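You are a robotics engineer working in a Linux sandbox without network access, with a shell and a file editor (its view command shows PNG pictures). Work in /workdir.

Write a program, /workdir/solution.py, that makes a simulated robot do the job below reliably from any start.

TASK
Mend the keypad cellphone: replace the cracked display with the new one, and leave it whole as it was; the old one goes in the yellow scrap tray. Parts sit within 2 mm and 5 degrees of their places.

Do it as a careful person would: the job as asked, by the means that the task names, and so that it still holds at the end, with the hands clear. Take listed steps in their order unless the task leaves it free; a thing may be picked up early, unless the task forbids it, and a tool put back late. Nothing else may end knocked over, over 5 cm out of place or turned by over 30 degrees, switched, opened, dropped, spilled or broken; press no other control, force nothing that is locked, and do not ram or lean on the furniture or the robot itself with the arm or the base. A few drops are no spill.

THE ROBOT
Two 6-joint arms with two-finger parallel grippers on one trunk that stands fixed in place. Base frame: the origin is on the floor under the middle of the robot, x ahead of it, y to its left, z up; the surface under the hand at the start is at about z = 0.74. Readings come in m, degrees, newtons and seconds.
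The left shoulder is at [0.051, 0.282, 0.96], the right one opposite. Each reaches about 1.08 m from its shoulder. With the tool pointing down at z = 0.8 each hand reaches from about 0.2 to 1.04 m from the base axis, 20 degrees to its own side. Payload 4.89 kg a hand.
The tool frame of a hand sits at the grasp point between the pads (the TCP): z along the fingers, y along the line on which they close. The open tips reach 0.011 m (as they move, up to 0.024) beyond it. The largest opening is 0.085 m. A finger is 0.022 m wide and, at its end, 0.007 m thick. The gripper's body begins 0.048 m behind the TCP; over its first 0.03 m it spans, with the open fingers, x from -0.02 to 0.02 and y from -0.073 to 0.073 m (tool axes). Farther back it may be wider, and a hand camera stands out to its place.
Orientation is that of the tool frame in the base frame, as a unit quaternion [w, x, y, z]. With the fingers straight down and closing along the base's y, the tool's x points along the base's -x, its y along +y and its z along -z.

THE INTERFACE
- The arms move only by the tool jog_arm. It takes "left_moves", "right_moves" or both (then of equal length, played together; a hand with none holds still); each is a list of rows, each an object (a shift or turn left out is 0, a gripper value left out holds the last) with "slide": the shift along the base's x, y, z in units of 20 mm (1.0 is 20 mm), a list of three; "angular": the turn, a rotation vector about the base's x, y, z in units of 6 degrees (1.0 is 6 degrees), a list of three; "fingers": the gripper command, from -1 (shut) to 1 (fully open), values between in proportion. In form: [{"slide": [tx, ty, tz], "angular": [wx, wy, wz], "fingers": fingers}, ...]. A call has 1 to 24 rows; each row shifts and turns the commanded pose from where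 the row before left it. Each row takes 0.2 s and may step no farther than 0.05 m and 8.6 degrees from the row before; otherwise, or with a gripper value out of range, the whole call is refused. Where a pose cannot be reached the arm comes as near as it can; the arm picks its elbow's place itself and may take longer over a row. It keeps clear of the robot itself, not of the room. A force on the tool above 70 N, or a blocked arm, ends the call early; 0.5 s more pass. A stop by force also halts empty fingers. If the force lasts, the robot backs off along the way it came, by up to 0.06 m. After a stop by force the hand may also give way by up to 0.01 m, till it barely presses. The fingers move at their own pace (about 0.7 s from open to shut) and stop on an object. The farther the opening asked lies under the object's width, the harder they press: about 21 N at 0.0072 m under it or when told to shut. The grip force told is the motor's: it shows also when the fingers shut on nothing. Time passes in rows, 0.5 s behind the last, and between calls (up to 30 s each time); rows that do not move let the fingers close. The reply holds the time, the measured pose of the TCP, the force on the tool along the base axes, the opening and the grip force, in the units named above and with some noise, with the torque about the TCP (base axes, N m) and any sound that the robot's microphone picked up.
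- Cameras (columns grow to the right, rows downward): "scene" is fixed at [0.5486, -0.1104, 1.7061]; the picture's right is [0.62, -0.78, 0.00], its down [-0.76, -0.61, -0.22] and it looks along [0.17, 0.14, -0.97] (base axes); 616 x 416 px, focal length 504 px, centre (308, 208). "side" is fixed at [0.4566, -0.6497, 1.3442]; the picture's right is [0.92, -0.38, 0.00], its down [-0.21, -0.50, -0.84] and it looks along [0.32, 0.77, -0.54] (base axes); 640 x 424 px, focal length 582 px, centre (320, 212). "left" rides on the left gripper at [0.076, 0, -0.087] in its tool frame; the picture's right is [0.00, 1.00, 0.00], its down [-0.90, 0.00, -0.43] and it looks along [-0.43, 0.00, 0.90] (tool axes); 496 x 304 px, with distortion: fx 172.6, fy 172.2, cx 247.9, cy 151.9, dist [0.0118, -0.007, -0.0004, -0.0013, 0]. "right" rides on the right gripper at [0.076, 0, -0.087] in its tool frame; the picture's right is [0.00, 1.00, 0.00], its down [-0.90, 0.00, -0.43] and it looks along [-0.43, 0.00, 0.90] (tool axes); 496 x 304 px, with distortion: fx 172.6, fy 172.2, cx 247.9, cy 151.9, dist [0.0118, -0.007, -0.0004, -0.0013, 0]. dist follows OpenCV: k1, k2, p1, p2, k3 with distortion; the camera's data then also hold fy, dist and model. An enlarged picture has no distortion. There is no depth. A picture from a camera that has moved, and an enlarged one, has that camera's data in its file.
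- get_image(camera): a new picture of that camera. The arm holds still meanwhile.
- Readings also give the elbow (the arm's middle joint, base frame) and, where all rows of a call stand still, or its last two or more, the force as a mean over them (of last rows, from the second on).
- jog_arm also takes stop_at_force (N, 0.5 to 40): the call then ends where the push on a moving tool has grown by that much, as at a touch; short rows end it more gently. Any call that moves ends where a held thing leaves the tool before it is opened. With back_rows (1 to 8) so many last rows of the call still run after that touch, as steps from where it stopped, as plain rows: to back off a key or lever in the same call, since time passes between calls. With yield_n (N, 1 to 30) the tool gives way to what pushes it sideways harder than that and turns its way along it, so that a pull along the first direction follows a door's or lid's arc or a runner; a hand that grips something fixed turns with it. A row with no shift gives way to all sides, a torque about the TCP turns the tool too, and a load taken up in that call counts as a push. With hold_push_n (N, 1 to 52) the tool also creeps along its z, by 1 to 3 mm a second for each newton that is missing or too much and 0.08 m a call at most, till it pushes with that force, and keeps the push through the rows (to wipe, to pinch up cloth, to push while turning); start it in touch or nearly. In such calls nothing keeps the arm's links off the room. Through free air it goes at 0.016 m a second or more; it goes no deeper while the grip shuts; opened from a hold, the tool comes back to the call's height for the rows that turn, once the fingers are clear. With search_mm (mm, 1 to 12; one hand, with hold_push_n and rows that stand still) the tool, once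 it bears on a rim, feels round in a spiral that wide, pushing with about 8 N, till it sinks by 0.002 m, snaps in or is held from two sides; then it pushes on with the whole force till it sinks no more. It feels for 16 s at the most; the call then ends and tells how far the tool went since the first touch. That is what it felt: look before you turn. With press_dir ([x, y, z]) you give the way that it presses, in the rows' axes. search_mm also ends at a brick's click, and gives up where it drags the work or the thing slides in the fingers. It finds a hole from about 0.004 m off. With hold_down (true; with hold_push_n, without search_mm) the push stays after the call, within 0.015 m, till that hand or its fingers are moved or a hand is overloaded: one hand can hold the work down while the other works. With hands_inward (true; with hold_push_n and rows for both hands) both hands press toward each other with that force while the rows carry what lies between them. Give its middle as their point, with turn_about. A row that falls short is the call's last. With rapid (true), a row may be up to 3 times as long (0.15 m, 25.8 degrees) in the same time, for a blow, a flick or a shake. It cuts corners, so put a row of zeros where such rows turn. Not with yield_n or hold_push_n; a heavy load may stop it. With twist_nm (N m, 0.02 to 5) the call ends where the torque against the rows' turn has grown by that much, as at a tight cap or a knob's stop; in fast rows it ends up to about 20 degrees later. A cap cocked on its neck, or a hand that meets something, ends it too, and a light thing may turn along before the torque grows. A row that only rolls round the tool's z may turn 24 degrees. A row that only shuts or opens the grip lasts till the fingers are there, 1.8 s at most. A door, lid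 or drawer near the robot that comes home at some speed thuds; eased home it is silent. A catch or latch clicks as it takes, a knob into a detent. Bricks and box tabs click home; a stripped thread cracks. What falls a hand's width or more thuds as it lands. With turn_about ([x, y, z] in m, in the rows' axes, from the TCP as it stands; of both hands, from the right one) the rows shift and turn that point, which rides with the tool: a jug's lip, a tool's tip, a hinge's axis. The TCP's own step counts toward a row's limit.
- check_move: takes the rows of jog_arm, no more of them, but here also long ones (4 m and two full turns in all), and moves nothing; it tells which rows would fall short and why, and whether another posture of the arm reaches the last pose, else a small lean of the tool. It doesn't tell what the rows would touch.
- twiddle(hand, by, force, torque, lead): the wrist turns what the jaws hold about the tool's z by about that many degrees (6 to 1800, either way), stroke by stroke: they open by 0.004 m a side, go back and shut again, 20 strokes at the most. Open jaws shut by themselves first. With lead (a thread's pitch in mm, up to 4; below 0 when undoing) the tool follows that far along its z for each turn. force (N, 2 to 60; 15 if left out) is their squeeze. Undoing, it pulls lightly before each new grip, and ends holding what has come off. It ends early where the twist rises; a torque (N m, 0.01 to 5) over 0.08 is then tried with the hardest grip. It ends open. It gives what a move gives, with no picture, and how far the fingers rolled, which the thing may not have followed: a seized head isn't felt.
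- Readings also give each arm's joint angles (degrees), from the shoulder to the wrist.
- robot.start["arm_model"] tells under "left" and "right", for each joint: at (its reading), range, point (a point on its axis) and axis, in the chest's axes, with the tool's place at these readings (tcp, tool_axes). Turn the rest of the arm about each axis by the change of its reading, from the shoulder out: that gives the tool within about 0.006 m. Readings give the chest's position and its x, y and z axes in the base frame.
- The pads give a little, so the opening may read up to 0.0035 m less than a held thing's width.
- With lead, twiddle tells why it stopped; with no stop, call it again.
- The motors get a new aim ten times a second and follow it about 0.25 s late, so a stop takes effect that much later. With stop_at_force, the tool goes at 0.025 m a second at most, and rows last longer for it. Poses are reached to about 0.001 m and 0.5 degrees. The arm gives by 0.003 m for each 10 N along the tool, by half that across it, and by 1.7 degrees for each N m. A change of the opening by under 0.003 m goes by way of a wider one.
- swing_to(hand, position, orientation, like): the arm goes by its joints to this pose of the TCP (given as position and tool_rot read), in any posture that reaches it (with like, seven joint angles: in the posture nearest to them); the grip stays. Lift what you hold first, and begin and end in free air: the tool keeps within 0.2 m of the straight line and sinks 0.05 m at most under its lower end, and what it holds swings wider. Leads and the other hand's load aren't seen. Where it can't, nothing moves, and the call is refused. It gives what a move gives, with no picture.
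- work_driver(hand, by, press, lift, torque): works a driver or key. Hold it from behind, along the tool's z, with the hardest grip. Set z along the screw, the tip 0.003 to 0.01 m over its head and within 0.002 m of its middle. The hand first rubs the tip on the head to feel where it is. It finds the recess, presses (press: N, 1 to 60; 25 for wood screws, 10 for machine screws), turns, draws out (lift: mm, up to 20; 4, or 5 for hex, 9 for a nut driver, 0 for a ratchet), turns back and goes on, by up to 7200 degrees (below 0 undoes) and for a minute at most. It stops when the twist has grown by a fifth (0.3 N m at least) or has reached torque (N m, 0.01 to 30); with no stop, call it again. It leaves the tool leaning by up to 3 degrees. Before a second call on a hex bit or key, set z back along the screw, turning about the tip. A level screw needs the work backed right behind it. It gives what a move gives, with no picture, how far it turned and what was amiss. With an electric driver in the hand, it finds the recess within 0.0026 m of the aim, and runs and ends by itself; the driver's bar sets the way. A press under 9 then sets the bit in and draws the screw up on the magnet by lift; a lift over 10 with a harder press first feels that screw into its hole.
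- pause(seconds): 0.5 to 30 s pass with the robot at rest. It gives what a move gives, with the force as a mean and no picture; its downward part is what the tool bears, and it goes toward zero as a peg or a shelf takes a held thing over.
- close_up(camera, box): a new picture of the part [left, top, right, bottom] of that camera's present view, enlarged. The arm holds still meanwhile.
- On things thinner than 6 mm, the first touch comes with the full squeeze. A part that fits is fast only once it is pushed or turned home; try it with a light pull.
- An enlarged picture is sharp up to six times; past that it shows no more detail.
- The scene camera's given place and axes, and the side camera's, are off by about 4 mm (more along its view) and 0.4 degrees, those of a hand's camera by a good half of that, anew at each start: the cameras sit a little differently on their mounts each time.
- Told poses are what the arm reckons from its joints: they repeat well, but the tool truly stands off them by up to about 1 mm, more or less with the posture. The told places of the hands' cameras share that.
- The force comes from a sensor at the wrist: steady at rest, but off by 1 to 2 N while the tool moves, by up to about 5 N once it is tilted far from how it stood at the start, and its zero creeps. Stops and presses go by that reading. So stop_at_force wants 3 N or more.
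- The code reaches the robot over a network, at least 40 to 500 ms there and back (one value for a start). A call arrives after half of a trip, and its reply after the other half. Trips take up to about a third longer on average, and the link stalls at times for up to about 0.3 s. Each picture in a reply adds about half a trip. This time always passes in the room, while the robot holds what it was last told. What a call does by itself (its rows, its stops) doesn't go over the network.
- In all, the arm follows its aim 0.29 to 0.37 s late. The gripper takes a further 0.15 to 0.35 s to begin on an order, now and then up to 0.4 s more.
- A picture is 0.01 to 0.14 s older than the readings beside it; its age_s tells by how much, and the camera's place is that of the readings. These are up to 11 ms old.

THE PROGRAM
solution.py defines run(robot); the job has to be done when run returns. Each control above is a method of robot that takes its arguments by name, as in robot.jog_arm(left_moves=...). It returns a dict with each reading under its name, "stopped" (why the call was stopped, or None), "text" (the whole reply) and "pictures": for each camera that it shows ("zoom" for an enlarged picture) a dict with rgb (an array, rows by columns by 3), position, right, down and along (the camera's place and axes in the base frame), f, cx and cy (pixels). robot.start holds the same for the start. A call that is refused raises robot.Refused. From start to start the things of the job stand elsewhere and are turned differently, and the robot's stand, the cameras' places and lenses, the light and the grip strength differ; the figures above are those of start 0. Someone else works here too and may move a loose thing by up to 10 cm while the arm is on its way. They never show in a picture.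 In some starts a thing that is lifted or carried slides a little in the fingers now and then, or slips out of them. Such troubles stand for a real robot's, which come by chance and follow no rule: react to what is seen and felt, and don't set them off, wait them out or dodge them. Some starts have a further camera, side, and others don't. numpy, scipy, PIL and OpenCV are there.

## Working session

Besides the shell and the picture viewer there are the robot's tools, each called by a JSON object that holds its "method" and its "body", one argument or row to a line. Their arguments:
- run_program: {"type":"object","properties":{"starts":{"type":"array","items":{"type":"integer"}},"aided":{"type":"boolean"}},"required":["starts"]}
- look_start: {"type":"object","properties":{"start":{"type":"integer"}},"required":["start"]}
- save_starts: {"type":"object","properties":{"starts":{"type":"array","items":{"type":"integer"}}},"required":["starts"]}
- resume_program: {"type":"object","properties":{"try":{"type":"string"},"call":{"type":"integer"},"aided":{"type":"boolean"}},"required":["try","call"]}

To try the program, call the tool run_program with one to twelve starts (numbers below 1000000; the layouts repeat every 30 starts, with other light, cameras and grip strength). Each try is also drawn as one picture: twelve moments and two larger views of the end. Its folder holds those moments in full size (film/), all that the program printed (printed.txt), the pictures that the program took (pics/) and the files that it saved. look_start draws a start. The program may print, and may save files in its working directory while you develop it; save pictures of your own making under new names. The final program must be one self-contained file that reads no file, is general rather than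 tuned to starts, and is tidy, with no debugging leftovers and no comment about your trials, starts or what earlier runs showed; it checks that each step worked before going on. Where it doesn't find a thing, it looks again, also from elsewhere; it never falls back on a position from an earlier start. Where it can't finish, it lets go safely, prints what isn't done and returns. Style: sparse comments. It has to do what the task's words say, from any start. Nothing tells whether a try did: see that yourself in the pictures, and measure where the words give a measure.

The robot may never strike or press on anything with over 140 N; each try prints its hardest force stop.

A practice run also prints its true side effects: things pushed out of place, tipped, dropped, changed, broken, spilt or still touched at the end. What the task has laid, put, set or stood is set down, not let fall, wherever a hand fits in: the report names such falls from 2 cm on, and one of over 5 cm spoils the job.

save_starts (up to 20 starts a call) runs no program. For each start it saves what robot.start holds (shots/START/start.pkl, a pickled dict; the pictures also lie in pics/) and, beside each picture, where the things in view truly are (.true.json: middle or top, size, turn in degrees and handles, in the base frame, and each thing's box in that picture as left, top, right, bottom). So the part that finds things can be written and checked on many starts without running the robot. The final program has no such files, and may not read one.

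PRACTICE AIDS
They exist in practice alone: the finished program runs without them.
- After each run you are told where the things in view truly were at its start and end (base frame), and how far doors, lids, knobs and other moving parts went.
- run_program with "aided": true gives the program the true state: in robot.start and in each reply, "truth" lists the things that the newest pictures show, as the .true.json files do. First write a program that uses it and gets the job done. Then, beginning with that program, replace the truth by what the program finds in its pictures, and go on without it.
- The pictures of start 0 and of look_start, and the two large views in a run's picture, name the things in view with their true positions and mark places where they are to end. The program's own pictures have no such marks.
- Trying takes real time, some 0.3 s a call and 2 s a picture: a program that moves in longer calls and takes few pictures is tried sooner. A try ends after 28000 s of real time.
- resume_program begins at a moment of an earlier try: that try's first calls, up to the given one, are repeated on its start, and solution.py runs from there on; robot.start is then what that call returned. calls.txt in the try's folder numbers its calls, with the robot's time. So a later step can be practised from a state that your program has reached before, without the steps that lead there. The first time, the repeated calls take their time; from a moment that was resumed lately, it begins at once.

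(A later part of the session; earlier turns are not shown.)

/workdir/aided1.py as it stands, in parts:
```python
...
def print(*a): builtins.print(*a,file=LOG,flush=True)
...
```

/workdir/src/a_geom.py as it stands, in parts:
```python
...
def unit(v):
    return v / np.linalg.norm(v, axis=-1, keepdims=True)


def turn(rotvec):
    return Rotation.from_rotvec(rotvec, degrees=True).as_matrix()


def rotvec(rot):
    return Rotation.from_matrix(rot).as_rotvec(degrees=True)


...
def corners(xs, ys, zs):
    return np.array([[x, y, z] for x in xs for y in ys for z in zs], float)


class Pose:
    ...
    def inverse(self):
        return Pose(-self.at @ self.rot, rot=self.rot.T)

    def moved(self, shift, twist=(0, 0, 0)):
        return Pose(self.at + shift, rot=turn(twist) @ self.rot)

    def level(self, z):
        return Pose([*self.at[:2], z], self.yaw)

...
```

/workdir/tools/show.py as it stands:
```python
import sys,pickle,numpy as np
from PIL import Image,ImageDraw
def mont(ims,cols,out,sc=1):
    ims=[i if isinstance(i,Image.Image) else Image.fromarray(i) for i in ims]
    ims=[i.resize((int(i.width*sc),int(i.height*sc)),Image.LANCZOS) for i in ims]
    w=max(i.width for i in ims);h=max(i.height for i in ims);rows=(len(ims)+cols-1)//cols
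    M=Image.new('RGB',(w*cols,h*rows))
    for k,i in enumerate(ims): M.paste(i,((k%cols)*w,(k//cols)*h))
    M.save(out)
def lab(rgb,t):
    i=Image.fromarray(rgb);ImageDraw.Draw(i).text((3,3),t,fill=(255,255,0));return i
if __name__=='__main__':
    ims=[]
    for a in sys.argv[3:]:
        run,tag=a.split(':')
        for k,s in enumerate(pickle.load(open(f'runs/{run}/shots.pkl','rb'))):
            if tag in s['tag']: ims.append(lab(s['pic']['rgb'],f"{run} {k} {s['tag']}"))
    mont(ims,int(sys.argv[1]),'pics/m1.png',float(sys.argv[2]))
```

```bash
cd /workdir && python3 - <<'E'
import pickle,json,glob,numpy as np,collections
s=pickle.load(open('shots/0/start.pkl','rb'))
m=s['arm_model']['left'];print({k:(v if k!='joints' else [(j['at'],j['range'],j['point']) for j in v]) for k,v in m.items()} if isinstance(m,dict) else m)
N=collections.Counter();P=[]
for i in range(30):
    s=pickle.load(open(f'shots/{i}/start.pkl','rb'))
    P.append(s['left_position']+s['right_position']+s['chest position']+[len(s['pictures'])])
    names=set()
    for f in glob.glob(f'shots/{i}/pics/*.true.json'):
        t=json.load(open(f));t=t if isinstance(t,list) else t.get('things',t)
        for o in t:
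            top=o.get('top_z') or (o.get('foot_top_z') or [0,0])[1]
            if top>0.82: names.add(o['name'])
    N.update(names)
P=np.array(P);print(P.min(0),P.max(0),N)
print({k:(v['rgb'].shape,v['f'],v.get('dist')) for k,v in s['pictures'].items()})
E
grep -l -i "check_move" runs/*/calls.txt | head; grep -h -i -m3 "fall short\|would\|reach" runs/*/printed.txt runs/*/log.txt | cut -c1-400 | head
```

```text
{'at': [3.77, 5.88, 0.0, 99.13, 104.97, 90.02, 3.73], 'range': [[-170.0, 170.0], [-95.0, 112.0], [0.0, 0.0], [2.0, 164.0], [-66.0, 273.0], [-170.0, 170.0], [-175.0, 175.0]], 'point': [[0.06, 0.42, 0.0], [0.0509, 0.2823, 0.0], [0.0509, 0.2823, 0.0], [0.103, 0.4102, 0.4228], [0.4808, 0.3852, 0.3213], [0.4724, 0.2585, 0.3213], [0.5721, 0.252, 0.2212]], 'axis': [[0.0, 0.0, -1.0], [0.0658, 0.9978, 0.0], [0.0, 0.0, 0.0], [0.0658, 0.9978, 0.0], [-0.0658, -0.9978, 0.0], [0.9978, -0.0658, -0.0006], [0.0006, -0.0004, 1.0]], 'slides': [False, False, False, False, False, False, False], 'tcp': [0.5721, 0.252, 0.0792], 'tool_axes': [[-1.0, 0.0007, 0.0006], [0.0007, 1.0, 0.0004], [-0.0006, 0.0004, -1.0]]}
[ 4.932e-01  1.497e-01  9.876e-01  5.201e-01 -3.762e-01  9.899e-01
 -2.000e-04 -2.000e-04  9.598e-01  4.000e+00] [ 7.0440e-01  4.2760e-01  1.0963e+00  7.1100e-01 -8.2000e-02  1.0964e+00
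  2.0000e-04  3.0000e-04  9.6030e-01  4.0000e+00] Counter({'display change leaflet': 11})
{'scene': ((416, 616, 3), 439.7, None), 'right': ((304, 496, 3), 172.6, array([ 0.0118, -0.007 , -0.0004, -0.0013,  0.    ])), 'left': ((304, 496, 3), 172.6, array([ 0.0118, -0.007 , -0.0004, -0.0013,  0.    ])), 'side': ((424, 640, 3), 580.5, None)}
 t 95.3 p [ 0.76   -0.1794  0.8153] e [ 5.  48.6  0.3] r [-0.11 -0.34  0.23] f [0.8 0.3 0.1] tq [-0.03, 0.13, 0.0] w 0.0348 26.3  ['left hand out of reach, approached as far as the arm can: row 6 (row 6: joint 3 at its end (1 is at the shoulder); short by 0.02 m and 0.0 degrees)']
 t 89.6 p [0.6165 0.009  0.8154] e [11.5 87.   0.4] r [0.11 0.11 0.  ] f [ 0.   0.4 -0.1] tq [-0.07, 0.01, 0.0] w 0.0348 20.8  ['left hand out of reach, approached as far as the arm can: row 5 (row 5: the arm would meet the other arm; short by 0.029 m and 0.0 degrees)']
 t 91.5 p [0.6163 0.0088 0.8091] e [11.3 86.8 29.3] r [0.11 0.11 0.  ] f [-0.2  0.3 -0.1] tq [-0.07, -0.03, 0.02] w 0.0348 20.4  ['left hand out of reach, approached as far as the arm can: row 2 (row 2: the arm would meet the other arm; short by 0.009 m and 0.0 degrees)']
```

```bash
cd /workdir && cat > src/b_parts.py <<'E'


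# Heights count from the mat. A part's frame is the middle of its top face, x away from the keys.
RED, AMBER, LIGHT, METAL = range(4)
EDGE = np.dtype([("point", float, 3), ("normal", float, 3), ("tone", int), ("wall", int), ("group", int)])


def outline(near, far, half_width, radius, tone, z=0.0, hole=False, wall=False, step=1.0):
    """Edge points of a rounded rectangle; the tone falls along their normals."""
    hubs = np.array([[1, 1, 0], [-1, 1, 0], [-1, -1, 0], [1, -1, 0]]) * [(far - near) / 2 - radius, half_width - radius, 0]
    hubs += [(near + far) / 2, 0, z]
    edges = []
    for k in range(4):
        count = int(np.linalg.norm(hubs[k] - hubs[k - 1]) / step) + 1
        marks = [(hub, 90 * k) for hub in np.linspace(hubs[k - 1], hubs[k], count)]
        marks += [(hubs[k], 90 * k + a) for a in np.linspace(0, 90, int(1.6 * radius / step) + 1)[1:-1]]
        for hub, angle in marks:
            out = turn(angle * UP)[:, 0]
            edges.append((hub + radius * out, -out if hole else out, tone, wall, abs(out[0]) > 0.7))
    return np.array(edges, EDGE)


class Part:
    def __init__(self, name, size, outlines, seat=(0, 0, 0), grip_depth=0.0, period=360, unlike=None):
        self.name, self.grip_depth, self.period, self.unlike = name, grip_depth, period, unlike
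        self.length, self.width, self.height = size
        self.edges = np.concatenate(outlines)
        self.seat = Pose(seat)
        self.box = corners([-0.5, 0.5], [-0.5, 0.5], [-1, 0]) * size


STRIP = outline(-23.2, -20.3, 9, 1, AMBER)
FASCIA = Part("fascia", (116, 50, 9), [
    outline(-58, 58, 25, 9, RED, wall=True),
    outline(-50.6, -6.5, 19, 4.5, RED, hole=True, wall=True),
    outline(4, 47.6, 17, 2, RED, hole=True, wall=True)], grip_depth=6.5)
BODY = Part("phone", (116, 50, 20), [
    outline(-57.9, 57.9, 25, 9, RED, z=-9, wall=True),
    outline(-55.4, 55.4, 22.4, 7, RED, z=-8.3, hole=True)], period=180)
BRACKET = Part("bracket", (55, 43, 5.2), [
    outline(-27.5, 27.5, 21.5, 3, METAL),
    outline(-20.5, 20.5, 15.5, 1, METAL, hole=True)], seat=(26, 0, -2.8), grip_depth=4.6, period=180)
NEW = Part("new display", (47, 35, 4), [outline(-20, 22, 16, 1, LIGHT, hole=True), STRIP],
           seat=(26, 0, -4), grip_depth=4.2)
OLD = Part("cracked display", (47, 35, 4), [outline(-23.5, 23.5, 17.5, 1, LIGHT), STRIP],
           seat=(26, 0, -4), grip_depth=4.0, unlike=NEW)
TRAY = Part("scrap tray", (110, 85, 22), [outline(-55, 55, 42.5, 12, AMBER, wall=True, step=2)], period=180)
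E
cat > src/c_vision.py <<'E'


def robust_solve(rows, offsets, scale, drift, spread):
    """Least squares that discounts outliers, with a soft pull that undoes the drift from a guess."""
    step = np.zeros(len(drift))
    for _ in range(6):
        weight = 4 / (1 + ((offsets - rows @ step) / scale) ** 2)
        pull = 1 / (spread ** 2 + (drift + step) ** 2)
        step = np.linalg.solve(rows.T * weight @ rows + np.diag(pull), rows.T * weight @ offsets - pull * drift)
    return step


def motion_rows(points, across, pivot):
    return np.hstack([across, np.radians(np.cross(points - pivot, across))])


class View:
    def __init__(self, picture, camera, blockers=()):
        self.camera, self.f = camera, picture["f"]
        self.centre = np.array([picture["cx"], picture["cy"]]) - 0.5
        self.rgb = cv2.GaussianBlur(np.float32(picture["rgb"]), (0, 0), 0.8)
        r, g, b = cv2.split(self.rgb)
        self.tones = cv2.merge([r - g, g - b, self.rgb.min(axis=2), 3 * (np.minimum(r, g) - 0.7 * b)])
        self.clear = np.ones(r.shape, np.float32)
        for blocker in blockers:
            cv2.fillConvexPoly(self.clear, cv2.convexHull(np.int32(self.project(blocker))), 0)

    def project(self, points):
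        local = self.camera.inverse()(points)
        return np.float32(local[..., :2] / np.maximum(local[..., 2:], 1) * self.f + self.centre)

    def sample(self, image, points):
        return cv2.remap(image, self.project(points), None, cv2.INTER_LINEAR)

    def shows(self, points):
        return self.sample(self.clear, points) > 0.99

    def frame(self, points):
        """The pixel box round these points, or None if they are out of the picture."""
        pixels, size = self.project(points), self.clear.shape[::-1]
        low, high = np.clip(pixels.min(axis=0), 0, size), np.clip(pixels.max(axis=0), 0, size)
        return [int(v) for v in (*low, *high)] if min(high - low) > 12 else None

    def search(self, part, centre, half, count=3, cell=1.5):
        """Likely level poses of a part near a centre, best first."""
        points = plane_grid(centre, half, cell)
        tones, shown = self.sample(self.tones, points), cv2.erode(np.uint8(self.shows(points)), None)
        slopes = -np.stack(np.gradient(tones, axis=(0, 1)), axis=-1)
        slopes *= shown[..., None, None] / (np.linalg.norm(slopes, axis=-1, keepdims=True) + 5)
        radius = int(np.hypot(part.length, part.width) / 2 / cell) + 1
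        yaws, scores = np.arange(-part.period / 2, part.period / 2, 5), []
        for yaw in yaws:
            rot, score = turn(yaw * UP), 0
            for tone in set(part.edges["tone"]):
                edges = part.edges[part.edges["tone"] == tone]
                cells = np.rint((edges["point"] @ rot.T)[:, :2] / cell).astype(int) + radius
                kernel = np.zeros((2 * radius + 1, 2 * radius + 1, 2), np.float32)
                np.add.at(kernel, tuple(cells.T), (edges["normal"] @ rot.T)[:, :2] / len(part.edges))
                score += sum(cv2.filter2D(slopes[:, :, tone, k], -1, kernel[..., k], borderType=cv2.BORDER_CONSTANT)
                             for k in (0, 1))
            scores.append(score)
        best, which, found = np.max(scores, axis=0), np.argmax(scores, axis=0), []
        while len(found) < count and best.max() > 0.15:
            peak = np.unravel_index(best.argmax(), best.shape)
            found.append(Pose(points[peak], yaws[which[peak]]))
            found[-1].score = best[peak]  #DEBUG
            best[np.linalg.norm(points - points[peak], axis=-1) < 15] = 0
        return found

    def match(self, part, pose, reach):
        """The model's edges in view, each with its offset to the picture's edge (nan for none)."""
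        points, normals = pose(part.edges["point"]), part.edges["normal"] @ pose.rot.T
        rays = points - self.camera.at
        across = unit(np.cross(rays, np.cross(pose.rot[:, 2], normals)))
        pixel = self.pixel(pose)
        span = int(reach / pixel) + 3
        probes = points[:, None] + np.arange(-span, span + 1)[:, None] * pixel * across[:, None]
        each = np.arange(len(points))
        profile = self.sample(self.tones, probes)[each, :, part.edges["tone"]]
        shown = self.shows(probes)
        fall = (profile[:, :-2] - profile[:, 2:]) * (shown[:, :-2] & shown[:, 2:])
        peak = fall[:, 1:-1].argmax(axis=1) + 1
        before, top, after = (fall[each, peak + k] for k in (-1, 0, 1))
        offsets = pixel * (peak + 1 - span + (after - before) / np.maximum(4 * top - 2 * before - 2 * after, 1e-6))
        offsets[top < np.maximum(np.maximum(before, after), 5)] = np.nan
        wall_in_front = (part.edges["wall"] > 0) & (np.sum(rays * normals, axis=1) < 0)
        use = shown[:, span - 2] & shown[:, span + 2] & ~wall_in_front
        return points[use], across[use], offsets[use], part.edges[use]

    def pixel(self, pose):
        return max(self.camera.inverse()(pose.at)[2], 50) / self.f

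    def fit(self, part, guess, slack=0.5):
        """The pose near a guess that best explains the edges; slack is the doubt in height and tilt."""
        pose = guess
        for reach in (6, 5, 4, 3, 3, 2, 2, 1.5, 1, 1, 0.6):
            points, across, offsets, _ = self.match(part, pose, reach)
            hit = np.isfinite(offsets)
            drift = np.r_[pose.at - guess.at, rotvec(pose.rot @ guess.rot.T)]
            loose = slack if reach < 5 else 0.02
            step = robust_solve(motion_rows(points, across, pose.at)[hit], offsets[hit], reach / 4,
                                drift, np.array([10, 10, loose, loose, loose, 10]))
            pose = pose.moved(step[:3], step[3:])
        return pose

    def support(self, part, pose):
        """The share of edge points that the picture bears out, in the weakest tone or direction."""
        _, _, offsets, edges = self.match(part, pose, 1.0)
        good = np.abs(offsets) < 0.25 + 0.6 * self.pixel(pose)
        sets = [edges["group"] == k for k in (0, 1)] + [edges["tone"] == k for k in set(part.edges["tone"])]
        return min(good[s].sum() / max(s.sum(), 25) for s in sets)

    def recognise(self, part, guess, slack=0.5):
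        pose = self.fit(part, guess, slack)
        if self.support(part, pose) < 0.5 or (part.unlike and self.support(part.unlike, pose) > 0.8):
            return None
        return pose


def plane_grid(centre, half, cell):
    xs, ys = (np.arange(-h, h + cell, cell) for h in half)
    return np.stack(np.meshgrid(xs, ys, [0.0], indexing="ij"), axis=-1)[:, :, 0] + centre
E
cat > tools/vt.py <<'E'
import sys,pickle,time
sys.path.insert(0,'tools')
for f in ('a_geom','b_parts','c_vision'): exec(open(f'src/{f}.py').read())
from show import mont,lab
np.set_printoptions(precision=2,suppress=True,linewidth=200)
FLIP=np.diag([-1.,1,-1])
def told(p): return Pose(np.array(p['position'])*1000-746*UP,rot=Rotation.from_matrix(np.array([p['right'],p['down'],p['along']]).T).as_matrix())
def mk(sh,mount=Pose()):
    tool=Pose(sh['p']*1000-746*UP,rot=sh['R']@FLIP);w=sh['w']*1000
    tip=np.interp(w,[0,20,35.6,43.6,50.4,60.5,70.6,85.3],[23.7,23.8,22.8,21.8,20.8,18.5,15.7,10.7])
    B=[tool(np.vstack([corners([-13,13],[w/2-1,w/2+10],[-tip-1]),corners([-13,13],[w/2-1,w/2+40],[40])])*[1,s,1]) for s in(-1,1)]
    v=View(sh['pic'],told(sh['pic'])*mount,B);v.raw=sh['pic']['rgb'];v.tool=tool;v.tip=tip;return v
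def draw(v,part,pose,t=''):
    im=cv2.resize(v.raw,None,fx=2,fy=2);im[cv2.resize(v.clear,None,fx=2,fy=2)<.5,2]=120
    P,A,O,E=v.match(part,pose,1.0)
    for q,o in zip(v.project(P),O): cv2.circle(im,tuple(int(x) for x in np.rint(q*2+.5)),1,(0,255,0) if abs(o)<.25+.6*v.pixel(pose) else (255,0,255),-1)
    return lab(im,t)
if __name__=='__main__':
  NM={'phone fascia':FASCIA,'display bracket':BRACKET,'cracked display':OLD,'new display':NEW}
  res={};ims=[]
  for r in (1,3,4,6,9,13,19,22):
    S=pickle.load(open(f'runs/009_start{r}/shots.pkl','rb'))
    def tr(sh,n):
        t=sh['truth'][n];return Pose(np.array(t['centre'])*1000+(t['size'][2]*500-746)*UP,t['yaw']+90)
    C=tr(S[3],'phone fascia').level(36);v=mk(S[3]);p=v.fit(FASCIA,C,5);mount=Pose((C.at-p.at)@v.camera.rot)
    for k,sh in enumerate(S):
        tag=sh['tag'];v=mk(sh,mount);jobs=[]
        for n in NM:
            if n in tag: jobs.append((NM[n],tr(sh,n)))
        if tag in('pocket','open'): jobs.append((BODY,C))
        for part,g in jobs:
            p=v.fit(part,g);rng=np.random.default_rng(k)
            bad=0
            for _ in range(6):
                q=v.fit(part,g.moved(rng.uniform(-3,3,3)*[1,1,.3],rng.uniform(-3,3,3)*[.2,.2,1]));bad+=q.gap(p)>.4
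            s=v.support(part,p);res.setdefault((k,tag),[]).append((s,bad,v.support(NEW,p) if part is OLD else 0,*(p.at-g.at),p.tilt))
            if s<.7 or bad: ims.append(draw(v,part,p,f'{r} {k} {tag} {s:.2f} bad{bad}'))
  for k,a in res.items(): a=np.array(a);print('%-32s'%str(k),'sup',a[:,0],'bad',a[:,1].sum(),'unlike',a[:,2].max().round(2),'d',a[:,3:].mean(0),a[:,3:].std(0))
  print(len(ims));mont(ims[:12],3,'pics/m1.png',.6)
E
time python3 tools/vt.py
```

```text
(7, 'hover phone fascia')        sup [1.   0.93 1.   1.   1.   1.   0.73 1.  ] bad 0.0 unlike 0.0 d [0.02 0.04 0.38 0.12] [0.15 0.16 0.08 0.06]
(8, 'grip phone fascia')         sup [1.   1.   0.98 0.99 0.99 1.   0.63 1.  ] bad 0.0 unlike 0.0 d [ 0.17 -0.    0.15  0.14] [0.11 0.2  0.17 0.09]
(9, 'held phone fascia')         sup [0.97 0.98 0.98 0.97 0.97 0.97 0.97 0.97] bad 0.0 unlike 0.0 d [ 0.11 -0.03 -0.41  0.13] [0.47 0.38 0.26 0.05]
(10, 'put phone fascia')         sup [1. 1. 1. 1. 1. 1. 1. 1.] bad 0.0 unlike 0.0 d [0.18 0.11 0.23 0.23] [0.39 0.35 0.14 0.13]
(11, 'hover display bracket')    sup [0.97 0.98 0.96 0.97 0.96 0.97 0.97 0.97] bad 0.0 unlike 0.0 d [ 0.08 -0.08 -0.07  0.13] [0.31 0.11 0.16 0.08]
(12, 'grip display bracket')     sup [0.88 0.81 0.85 0.94 0.81 0.81 0.82 0.95] bad 0.0 unlike 0.0 d [ 0.18 -0.16 -0.4   0.13] [0.22 0.35 0.23 0.07]
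(13, 'held display bracket')     sup [1.   1.   0.97 0.97 0.98 1.   0.97 0.98] bad 0.0 unlike 0.0 d [0.23 0.11 0.04 0.21] [0.31 0.37 0.32 0.05]
(14, 'put display bracket')      sup [1.   0.99 0.99 1.   1.   1.   0.99 1.  ] bad 0.0 unlike 0.0 d [ 0.5   0.16 -0.64  0.08] [0.53 0.19 0.19 0.06]
(15, 'hover cracked display')    sup [0.82 0.88 0.85 0.83 0.83 0.83 0.83 0.84] bad 0.0 unlike 0.88 d [0.05 0.03 0.29 0.48] [0.22 0.17 0.13 0.11]
(16, 'grip cracked display')     sup [0.56 0.56 0.56 0.72 0.56 0.6  0.64 0.48] bad 4.0 unlike 0.32 d [-4.26 -0.02  7.42  3.69] [0.35 0.39 0.58 2.03]
(17, 'held cracked display')     sup [0.72 0.58 0.8  0.84 0.42 0.53 0.   0.72] bad 8.0 unlike 0.89 d [-0.14 -0.1   0.05  0.47] [0.45 0.31 0.11 1.02]
(18, 'put cracked display')      sup [0.75 0.1  0.61 0.53 0.82 0.53 0.67] bad 4.0 unlike 0.78 d [-0.15  0.67  0.62  0.81] [0.65 1.81 0.39 1.85]
(19, 'pocket')                   sup [0.97 0.04 0.95 0.97 1.   0.98 0.97] bad 2.0 unlike 0.0 d [-0.02  0.11  0.41  0.18] [0.25 0.2  0.27 0.05]
(20, 'pocket')                   sup [1. 0. 1. 1. 1. 1. 1.] bad 3.0 unlike 0.0 d [0.18 0.15 0.53 0.21] [0.26 0.28 0.18 0.14]
(22, 'hover new display')        sup [1.   1.   1.   1.   0.56 1.   1.  ] bad 0.0 unlike 0.0 d [ 0.24 -0.02 -0.11  0.08] [0.21 0.14 0.27 0.05]
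(23, 'grip new display')         sup [0.88 0.72 0.84 1.   0.   0.92 0.96] bad 3.0 unlike 0.0 d [ 0.   -0.08 -0.03  1.52] [0.22 0.24 0.12 1.17]
(24, 'held new display')         sup [0.92 0.   0.96 1.   0.   0.92 1.  ] bad 12.0 unlike 0.0 d [ 0.32 -0.04 -0.04  1.54] [0.38 0.15 0.09 1.2 ]
(25, 'put new display')          sup [1. 1. 1. 1. 1.] bad 0.0 unlike 0.0 d [-0.03  0.14 -0.07  0.05] [0.32 0.13 0.24 0.03]
(26, 'hover display bracket')    sup [1. 1. 1. 1. 1.] bad 0.0 unlike 0.0 d [ 0.35  0.11 -0.64  0.08] [0.48 0.15 0.21 0.02]
(27, 'grip display bracket')     sup [0.99 0.99 0.98 0.98 0.98] bad 0.0 unlike 0.0 d [ 0.41 -0.06 -0.38  0.22] [0.58 0.39 0.21 0.1 ]
(28, 'held display bracket')     sup [0.99 0.98 0.91 0.96 0.67] bad 0.0 unlike 0.0 d [ 0.26  0.09 -0.22  0.12] [0.43 0.15 0.35 0.05]
(29, 'put display bracket')      sup [1.   1.   1.   0.98 1.  ] bad 0.0 unlike 0.0 d [-0.09 -0.08 -0.02  0.59] [0.3  0.17 0.07 1.05]
(30, 'open')                     sup [0.34 0.34 0.34 0.34 0.34] bad 0.0 unlike 0.0 d [-0.19 -0.    0.72  0.29] [0.16 0.21 0.15 0.09]
(31, 'hover phone fascia')       sup [1. 1. 1. 1. 1.] bad 0.0 unlike 0.0 d [0.18 0.18 0.25 0.18] [0.26 0.24 0.08 0.1 ]
(32, 'grip phone fascia')        sup [0.99 0.98 0.99 0.99 0.99] bad 0.0 unlike 0.0 d [ 0.03  0.19 -0.2   0.13] [0.36 0.24 0.38 0.04]
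(33, 'held phone fascia')        sup [0.97 0.98 0.97 0.99 0.99] bad 0.0 unlike 0.0 d [ 0.2  -0.03 -0.29  0.26] [0.27 0.43 0.41 0.19]
(34, 'put phone fascia')         sup [1. 1. 1. 1. 1.] bad 0.0 unlike 0.0 d [-0.01  0.01  0.24  0.45] [0.31 0.25 0.37 0.62]
32
real	0m22.195s
user	0m22.095s
sys	0m0.192s
```

View /workdir/pics/m1.png

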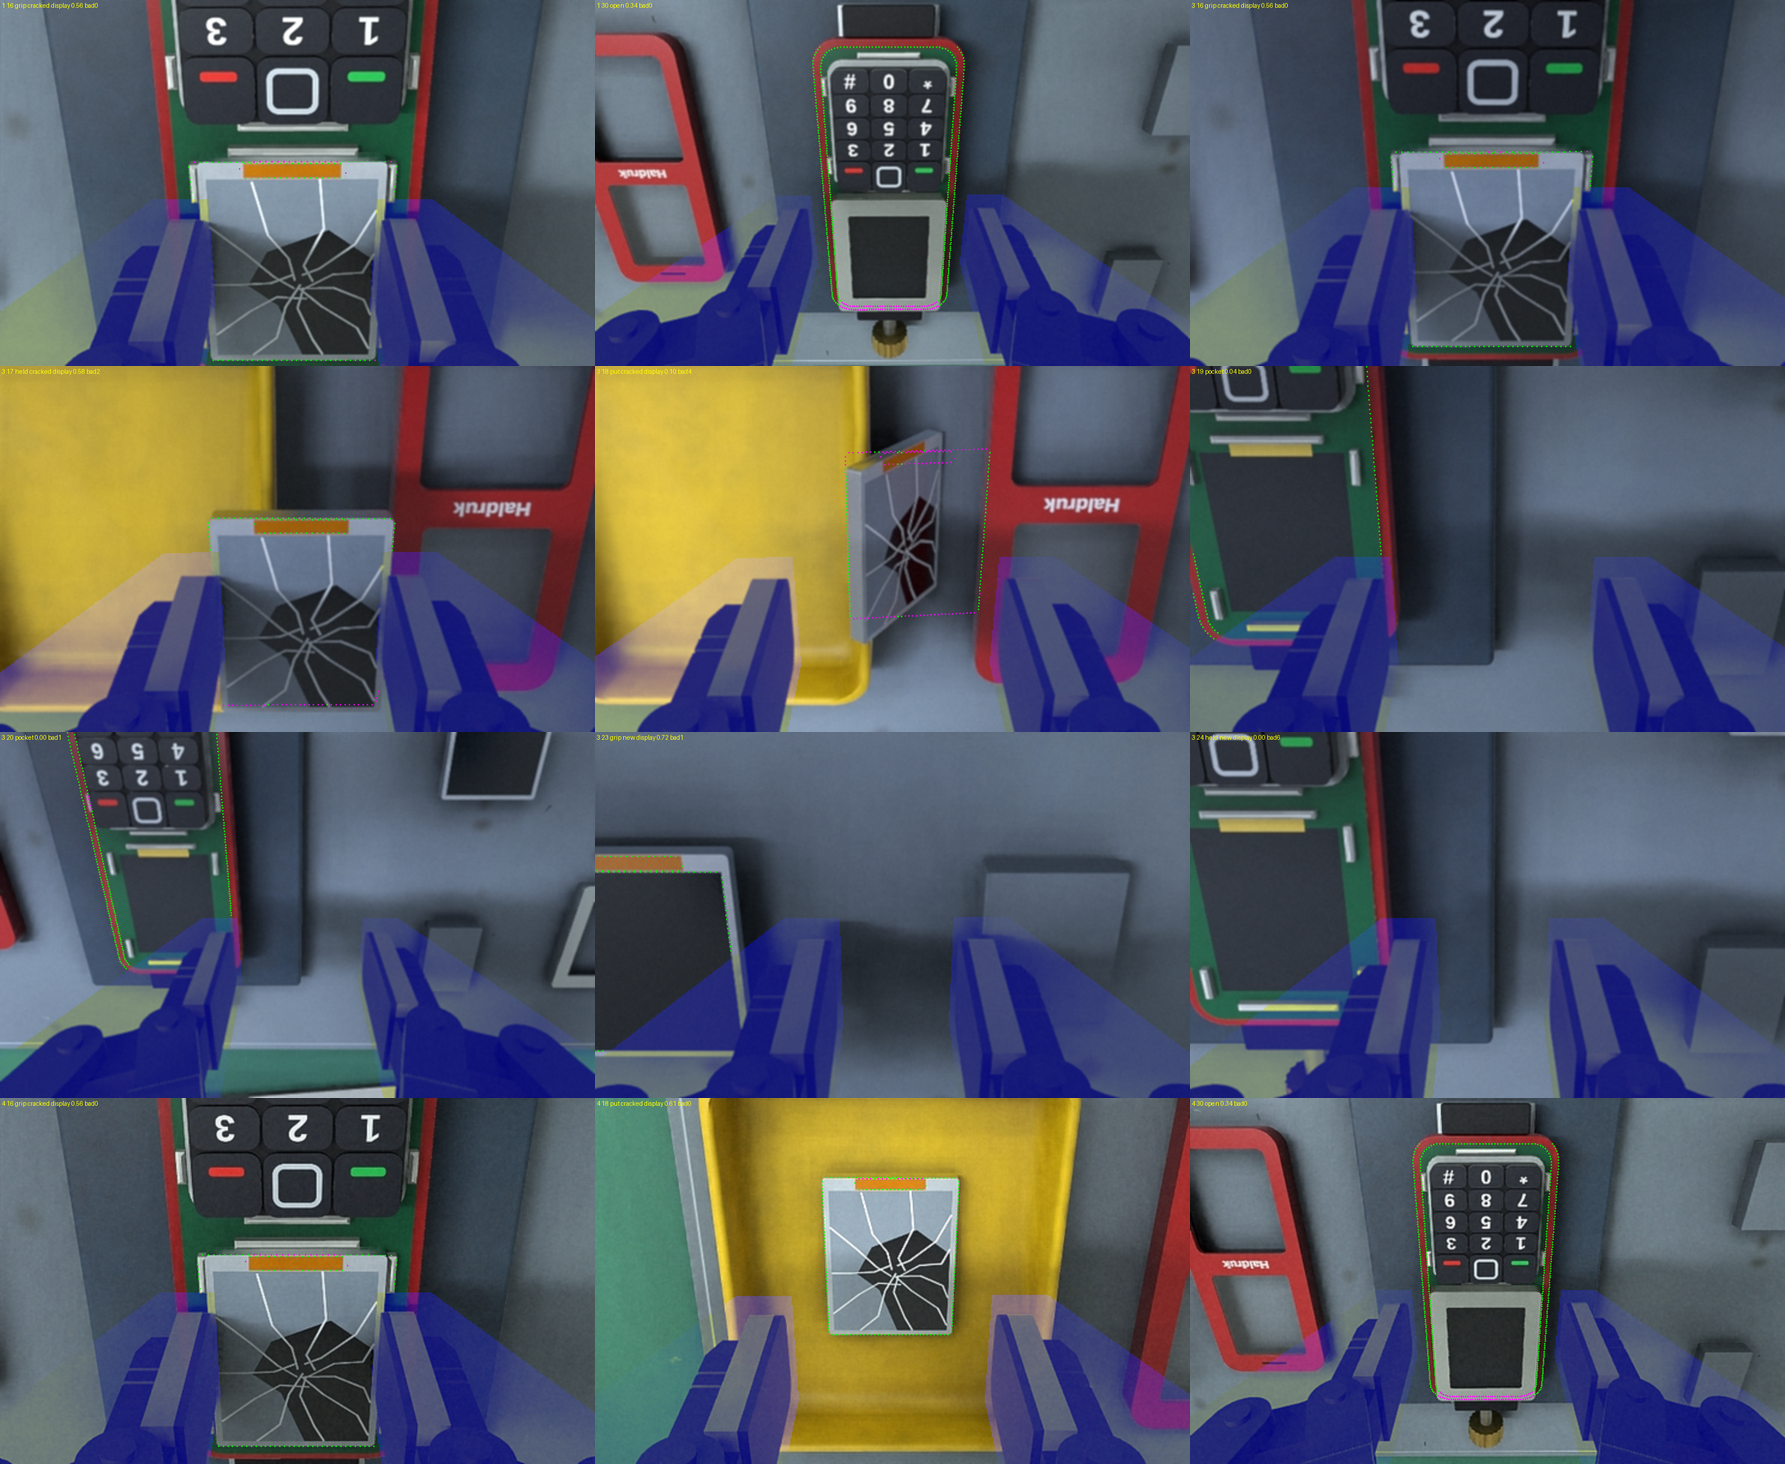

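```bash
cd /workdir && python3 - <<'E'
import re
s=open('src/b_parts.py').read()
s=s[:s.index('class Part:')]+'''class Part:
    def __init__(self, name, size, outlines, seat=(0, 0, 0), grip_depth=0.0, period=360, cracked=None):
        self.name, self.grip_depth, self.period, self.cracked = name, grip_depth, period, cracked
        self.length, self.width, self.height = size
        self.edges = np.concatenate(outlines)
        self.seat = Pose(seat)
        self.box = corners([-0.5, 0.5], [-0.5, 0.5], [-1, 0]) * size


STRIP = outline(-23.2, -20.3, 9, 0.5, AMBER, span=(-23, 0), step=0.6)
SCREEN = outline(-20, 22, 16, 1, LIGHT, hole=True)
FASCIA = Part("fascia", (116, 50, 9), [
    outline(-58, 58, 25, 9, RED, wall=True),
    outline(-50.6, -6.5, 19, 4.5, RED, hole=True, wall=True),
    outline(4, 47.6, 17, 2, RED, hole=True, wall=True)], grip_depth=6.5)
BODY = Part("phone", (116, 50, 20), [
    outline(-57.9, 57.9, 25, 9, RED, z=-9, wall=True, span=(-60, 45)),
    outline(-55.4, 55.4, 22.4, 7, RED, z=-8.3, hole=True, span=(-60, 45))], period=180)
BRACKET = Part("bracket", (55, 43, 5.2), [
    outline(-27.5, 27.5, 21.5, 3, METAL),
    outline(-20.5, 20.5, 15.5, 1, METAL, hole=True)], seat=(26, 0, -2.8), grip_depth=4.6, period=180)
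NEW = Part("new display", (47, 35, 4), [SCREEN, STRIP], seat=(26, 0, -4), grip_depth=4.2, cracked=False)
OLD = Part("cracked display", (47, 35, 4), [SCREEN, STRIP, outline(-23.5, 23.5, 17.5, 1, LIGHT)],
           seat=(26, 0, -4), grip_depth=4.0, cracked=True)
TRAY = Part("scrap tray", (110, 85, 22), [outline(-55, 55, 42.5, 12, AMBER, wall=True, step=2)], period=180)
'''
s=s.replace("hole=False, wall=False, step=1.0)","hole=False, wall=False, span=(-np.inf, np.inf), step=1.0)")
s=s.replace("    return np.array(edges, EDGE)","    return np.array([e for e in edges if span[0] < e[0][0] < span[1]], EDGE)")
open('src/b_parts.py','w').write(s)
s=open('src/c_vision.py').read()
a=s.index('    def recognise');b=s.index('def plane_grid')
s=s[:a]+'''    def roughness(self, pose):
        screen = self.sample(self.tones, pose(plane_grid(0, (15, 12), 0.5)))[..., LIGHT]
        return np.abs(cv2.GaussianBlur(screen, (0, 0), 0.7) - cv2.GaussianBlur(screen, (0, 0), 3)).mean()

    def recognise(self, part, guess, slack=0.5):
        pose = self.fit(part, guess, slack)
        if self.support(part, pose) < 0.55 or part.cracked not in (None, self.roughness(pose) > 3):
            return None
        return pose


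'''+s[b:]
open('src/c_vision.py','w').write(s)
s=open('tools/vt.py').read()
s=s.replace("v.support(NEW,p) if part is OLD else 0","v.roughness(p) if part in (OLD,NEW) else 0").replace("'unlike',a[:,2].max().round(2)","'rough',a[:,2].min().round(1),a[:,2].max().round(1)")
s=s.replace("corners([-13,13],[w/2-1,w/2+10],[-tip-1]),corners([-13,13],[w/2-1,w/2+40],[40])","corners([-11.5,11.5],[w/2-.3,w/2+8],[-tip]),corners([-11.5,11.5],[w/2-.3,w/2+30],[40])")
s=s.replace("for k,sh in enumerate(S):","for k,sh in enumerate(S[:{3:17,9:17,19:16}.get(r,99)]):")
open('tools/vt.py','w').write(s)
E
python3 tools/vt.py | grep -v "fascia\|bracket"
cat > tools/vt2.py <<'E'
from vt import *
import json
ims=[];t0=time.time()
for i in range(0,30):
    s=pickle.load(open(f'shots/{i}/start.pkl','rb'));out=''
    T=[o for c in s['pictures'] for o in json.load(open(f'shots/{i}/pics/000_{c}.true.json'))]
    C=np.array([o for o in T if o['name']=='phone fascia'][0]['centre'])*1000
    for c in ('scene','side','left','right'):
        v=View(s['pictures'][c],told(s['pictures'][c]));F=v.search(FASCIA,[650,0,36],(400,500),cell=2.5)
        out+=' | %s '%c+' '.join('%s%.2f'%('*' if np.linalg.norm(f.at[:2]-C[:2])<25 else ' ',f.score)+('r' if abs(f.yaw)>20 else ' ') for f in F).ljust(20)
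    print(i,out)
print(time.time()-t0)
E
python3 tools/vt2.py
```

```text
(15, 'hover cracked display')    sup [0.86 0.8  0.88 0.87 0.77 0.85 0.78 0.84] bad 0.0 rough 10.2 16.5 d [0.08 0.02 0.12 0.26] [0.23 0.17 0.14 0.09]
(16, 'grip cracked display')     sup [0.81 0.82 0.73 0.78 0.77 0.75 0.7 ] bad 0.0 rough 7.1 13.1 d [ 0.12 -0.13  0.08  0.21] [0.19 0.19 0.08 0.09]
(17, 'held cracked display')     sup [0.91 0.81 0.85 0.79 0.85] bad 0.0 rough 7.2 8.7 d [-0.18  0.    0.09  0.11] [0.48 0.24 0.08 0.04]
(18, 'put cracked display')      sup [0.88 0.88 0.88 0.88 0.88] bad 0.0 rough 12.0 14.8 d [-0.32 -0.16  0.57  0.09] [0.46 0.21 0.09 0.03]
(19, 'pocket')                   sup [0. 0. 0. 0. 0.] bad 24.0 rough 0.0 0.0 d [-0.15  0.02  0.46  0.11] [0.07 0.09 0.2  0.03]
(20, 'pocket')                   sup [0. 0. 0. 0. 0.] bad 30.0 rough 0.0 0.0 d [-0.01  0.02  0.51  0.07] [0.1  0.1  0.2  0.02]
(22, 'hover new display')        sup [1. 1. 1. 1. 1.] bad 0.0 rough 0.4 0.7 d [ 0.23 -0.   -0.12  0.1 ] [0.21 0.09 0.29 0.03]
(23, 'grip new display')         sup [1. 1. 1. 1. 1.] bad 0.0 rough 0.5 0.7 d [ 0.01 -0.09 -0.09  2.22] [0.2  0.26 0.18 0.77]
(24, 'held new display')         sup [1. 1. 1. 1. 1.] bad 0.0 rough 0.4 0.7 d [ 0.45 -0.05 -0.09  2.23] [0.37 0.18 0.14 0.8 ]
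(25, 'put new display')          sup [1. 1. 1. 1. 1.] bad 0.0 rough 0.4 0.6 d [-0.06  0.14 -0.06  0.1 ] [0.3  0.13 0.23 0.04]
(30, 'open')                     sup [1.   1.   1.   0.96 1.  ] bad 0.0 rough 0.0 0.0 d [-0.19 -0.01  0.66  0.13] [0.17 0.21 0.14 0.1 ]
12Traceback (most recent call last):
  File "/workdir/tools/vt2.py", line 7, in <module>
    C=np.array([o for o in T if o['name']=='phone fascia'][0]['centre'])*1000
                                ~^^^^^^^^
TypeError: string indices must be integers, not 'str'
```

```bash
cd /workdir && sed -i "s/true.json'))\]/true.json'))['things']]/" tools/vt2.py && python3 tools/vt2.py
cat > tools/vt3.py <<'E'
from vt import *
NM={'phone fascia':FASCIA,'display bracket':BRACKET,'cracked display':OLD,'new display':NEW,'yellow scrap tray':TRAY}
ims=[]
for r in (1,4,6,13,22):
    S=pickle.load(open(f'runs/009_start{r}/shots.pkl','rb'))
    def tr(sh,n):
        t=sh['truth'][n];return Pose(np.array(t['centre'])*1000+(t['size'][2]*500-746)*UP,t['yaw']+90)
    C=tr(S[3],'phone fascia').level(36);sh=S[21];v=mk(sh);out=''
    for part,g in [(p,tr(sh,n)) for n,p in NM.items()]+[(BODY,C)]:
        t0=time.time();F=v.search(part,C.level(g.z).at,(170,330))
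        out+=' | %s %.1fs '%(part.name[:5],time.time()-t0)+' '.join('%s%.2f'%('*' if f.gap(g)<8 else ' ',f.score)+('r' if abs(f.yaw)>20 else ' ') for f in F).ljust(20)
        if part is TRAY: p=v.fit(TRAY,F[0],3);ims.append(draw(v,TRAY,p,'%.2f'%v.support(TRAY,p)));out+=str(p.at-g.at)
    print(r,out)
    for k in (31,):
        v=mk(S[k]);p=v.fit(TRAY,tr(sh,'yellow scrap tray'),3);ims.append(draw(v,TRAY,p,'%.2f'%v.support(TRAY,p)))
mont(ims[:4],2,'pics/m1.png',.9)
E
python3 tools/vt3.py
```

```text
0  | scene *0.84   0.49   0.47r | side *0.76   0.46r  0.42  | left *0.54   0.42   0.27  | right *0.65   0.37r  0.36 
1  | scene *0.80   0.48r  0.45  | side *0.72   0.43r  0.36  | left *0.59   0.42  *0.32  | right *0.72   0.41   0.40r
2  | scene *0.86   0.51r  0.47r | side *0.67   0.38   0.37r | left *0.44r  0.36   0.24r | right *0.73   0.41r  0.41 
3  | scene *0.83   0.52r  0.46  | side *0.72   0.44r  0.41  | left  0.17r  0.16r  0.16r | right *0.75   0.42r  0.40 
4  | scene *0.85   0.49   0.48r | side *0.78   0.47r  0.44  | left *0.81   0.49r  0.41  | right *0.41   0.34r  0.25r
5  | scene *0.82   0.48r  0.46r | side *0.74   0.41   0.40r | left *0.33   0.24r  0.23r | right *0.70   0.41r  0.40r
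6  | scene *0.83   0.49r  0.48  | side *0.72   0.42r  0.38  | left *0.75   0.43   0.40r | right *0.57   0.42   0.31 
7  | scene *0.85   0.50   0.49r | side *0.72   0.40r  0.38  | left *0.79   0.49r  0.47  | right *0.76   0.45   0.43r
8  | scene *0.85   0.51   0.49r | side *0.78   0.45r  0.42  | left *0.71   0.42   0.40r | right *0.75   0.46   0.44r
9  | scene *0.81   0.49   0.47r | side *0.82   0.45r  0.45  | left *0.81   0.50r  0.50  | right *0.78   0.50r  0.48 
10  | scene *0.86   0.51r  0.50  | side *0.85   0.49   0.48r | left *0.77   0.45r  0.44r | right *0.35r  0.31   0.28r
11  | scene *0.81   0.47r  0.47  | side *0.79   0.45r  0.43  | left *0.78   0.48   0.46r | right *0.80   0.49r  0.42 
12  | scene *0.84   0.48r  0.48r | side *0.80   0.47r  0.43  | left *0.63   0.37   0.37r | right *0.63   0.41   0.34r
13  | scene *0.80   0.45r  0.44  | side *0.72   0.43r  0.38  | left *0.72   0.43   0.41r | right *0.73   0.44r  0.44r
14  | scene *0.84   0.52r  0.47  | side *0.84   0.46r  0.46  | left *0.79   0.48   0.42r | right *0.70   0.44r  0.41 
15  | scene *0.84   0.50   0.48r | side *0.73   0.41   0.40r | left *0.76   0.45   0.44r | right *0.65   0.40   0.35r
16  | scene *0.84   0.50   0.47r | side *0.83   0.51   0.49r | left *0.74   0.42r  0.41  | right *0.35r  0.30   0.25r
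17  | scene *0.85   0.51r  0.48r | side *0.77   0.43   0.43r | left *0.78   0.47   0.45r | right *0.77   0.47r  0.42 
18  | scene *0.82   0.49r  0.45  | side *0.85   0.50r  0.49r | left  0.30r  0.22r *0.18r | right *0.68   0.40r  0.38 
19  | scene *0.86   0.50r  0.49  | side *0.63   0.35r  0.34  | left *0.78   0.47   0.44r | right *0.76   0.45r  0.42 
20  | scene *0.84   0.52r  0.46  | side *0.65   0.40r  0.33  | left *0.78   0.43r  0.43  | right *0.72   0.41   0.40r
21  | scene *0.86   0.49   0.48r | side *0.69   0.45r  0.38  | left *0.77   0.49r  0.38  | right *0.73   0.43r  0.40 
22  | scene *0.86   0.49r  0.49  | side *0.77   0.44r  0.42  | left *0.42   0.37  *0.23r | right *0.53r  0.43   0.29r
23  | scene *0.82   0.48   0.46r | side *0.71   0.42r  0.39  | left *0.71   0.42r  0.37  | right *0.70   0.44r  0.42 
24  | scene *0.79   0.47   0.46r | side *0.73   0.43r  0.41  | left *0.63   0.44   0.42r | right *0.78   0.47   0.46r
25  | scene *0.83   0.49r  0.47  | side *0.77   0.44r  0.41  | left *0.73   0.42r  0.41  | right *0.44r  0.36   0.34r
26  | scene *0.83   0.49r  0.47r | side *0.78   0.45r  0.41  | left *0.74   0.44   0.43r | right *0.74   0.43r  0.43r
27  | scene *0.84   0.50   0.47r | side *0.80   0.44r  0.43  | left *0.77   0.47r  0.45  | right *0.79   0.49r  0.40 
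28  | scene *0.79   0.47r  0.46  | side *0.76   0.44r  0.42  | left *0.77   0.44r  0.42  | right *0.73   0.43   0.40r
29  | scene *0.85   0.49r  0.46  | side *0.59   0.35r  0.33  | left *0.80   0.49   0.45r | right *0.46r  0.40   0.30 
139.71176934242249
1  | fasci 1.3s *0.84   0.48   0.48r | brack 0.6s *0.81   0.66   0.55r | crack 2.0s  0.66  *0.41r  0.36  | new d 2.0s *0.68   0.63   0.49  | scrap 0.4s *0.78   0.47   0.45r[-1.11 -4.58  0.94] | phone 0.5s *0.69   0.49   0.42 
4  | fasci 1.4s *0.84   0.46r  0.45  | brack 0.6s *0.83   0.54r  0.52  | crack 2.7s  0.48   0.46r *0.37r | new d 2.2s *0.63   0.59   0.50  | scrap 0.4s *0.79   0.42r  0.42 [ 0.61  0.68 -2.76] | phone 0.5s *0.53   0.53   0.46 
6  | fasci 1.0s *0.86   0.48r  0.48  | brack 0.4s *0.84   0.62   0.58r | crack 2.3s  0.60  *0.44r  0.36r | new d 2.0s *0.68   0.64   0.49r | scrap 0.3s *0.81   0.50   0.49r[-0.76 -3.59  1.43] | phone 0.5s *0.65   0.45   0.40 
13  | fasci 1.0s *0.80   0.44r  0.43  | brack 0.5s *0.77   0.69   0.54r | crack 2.5s  0.51  *0.39r  0.30  | new d 2.2s *0.70   0.62   0.48  | scrap 0.4s *0.70   0.43   0.36r[-1.78 -2.94  3.3 ] | phone 0.5s *0.72   0.53   0.47 
22  | fasci 1.0s *0.84   0.47r  0.46  | brack 0.6s *0.80   0.65   0.55r | crack 2.6s  0.58  *0.37r  0.36r | new d 2.6s *0.68   0.61   0.48r | scrap 0.5s *0.80   0.46   0.43r[ 2.66 -2.06 -0.53] | phone 0.7s *0.70   0.48   0.43 
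```

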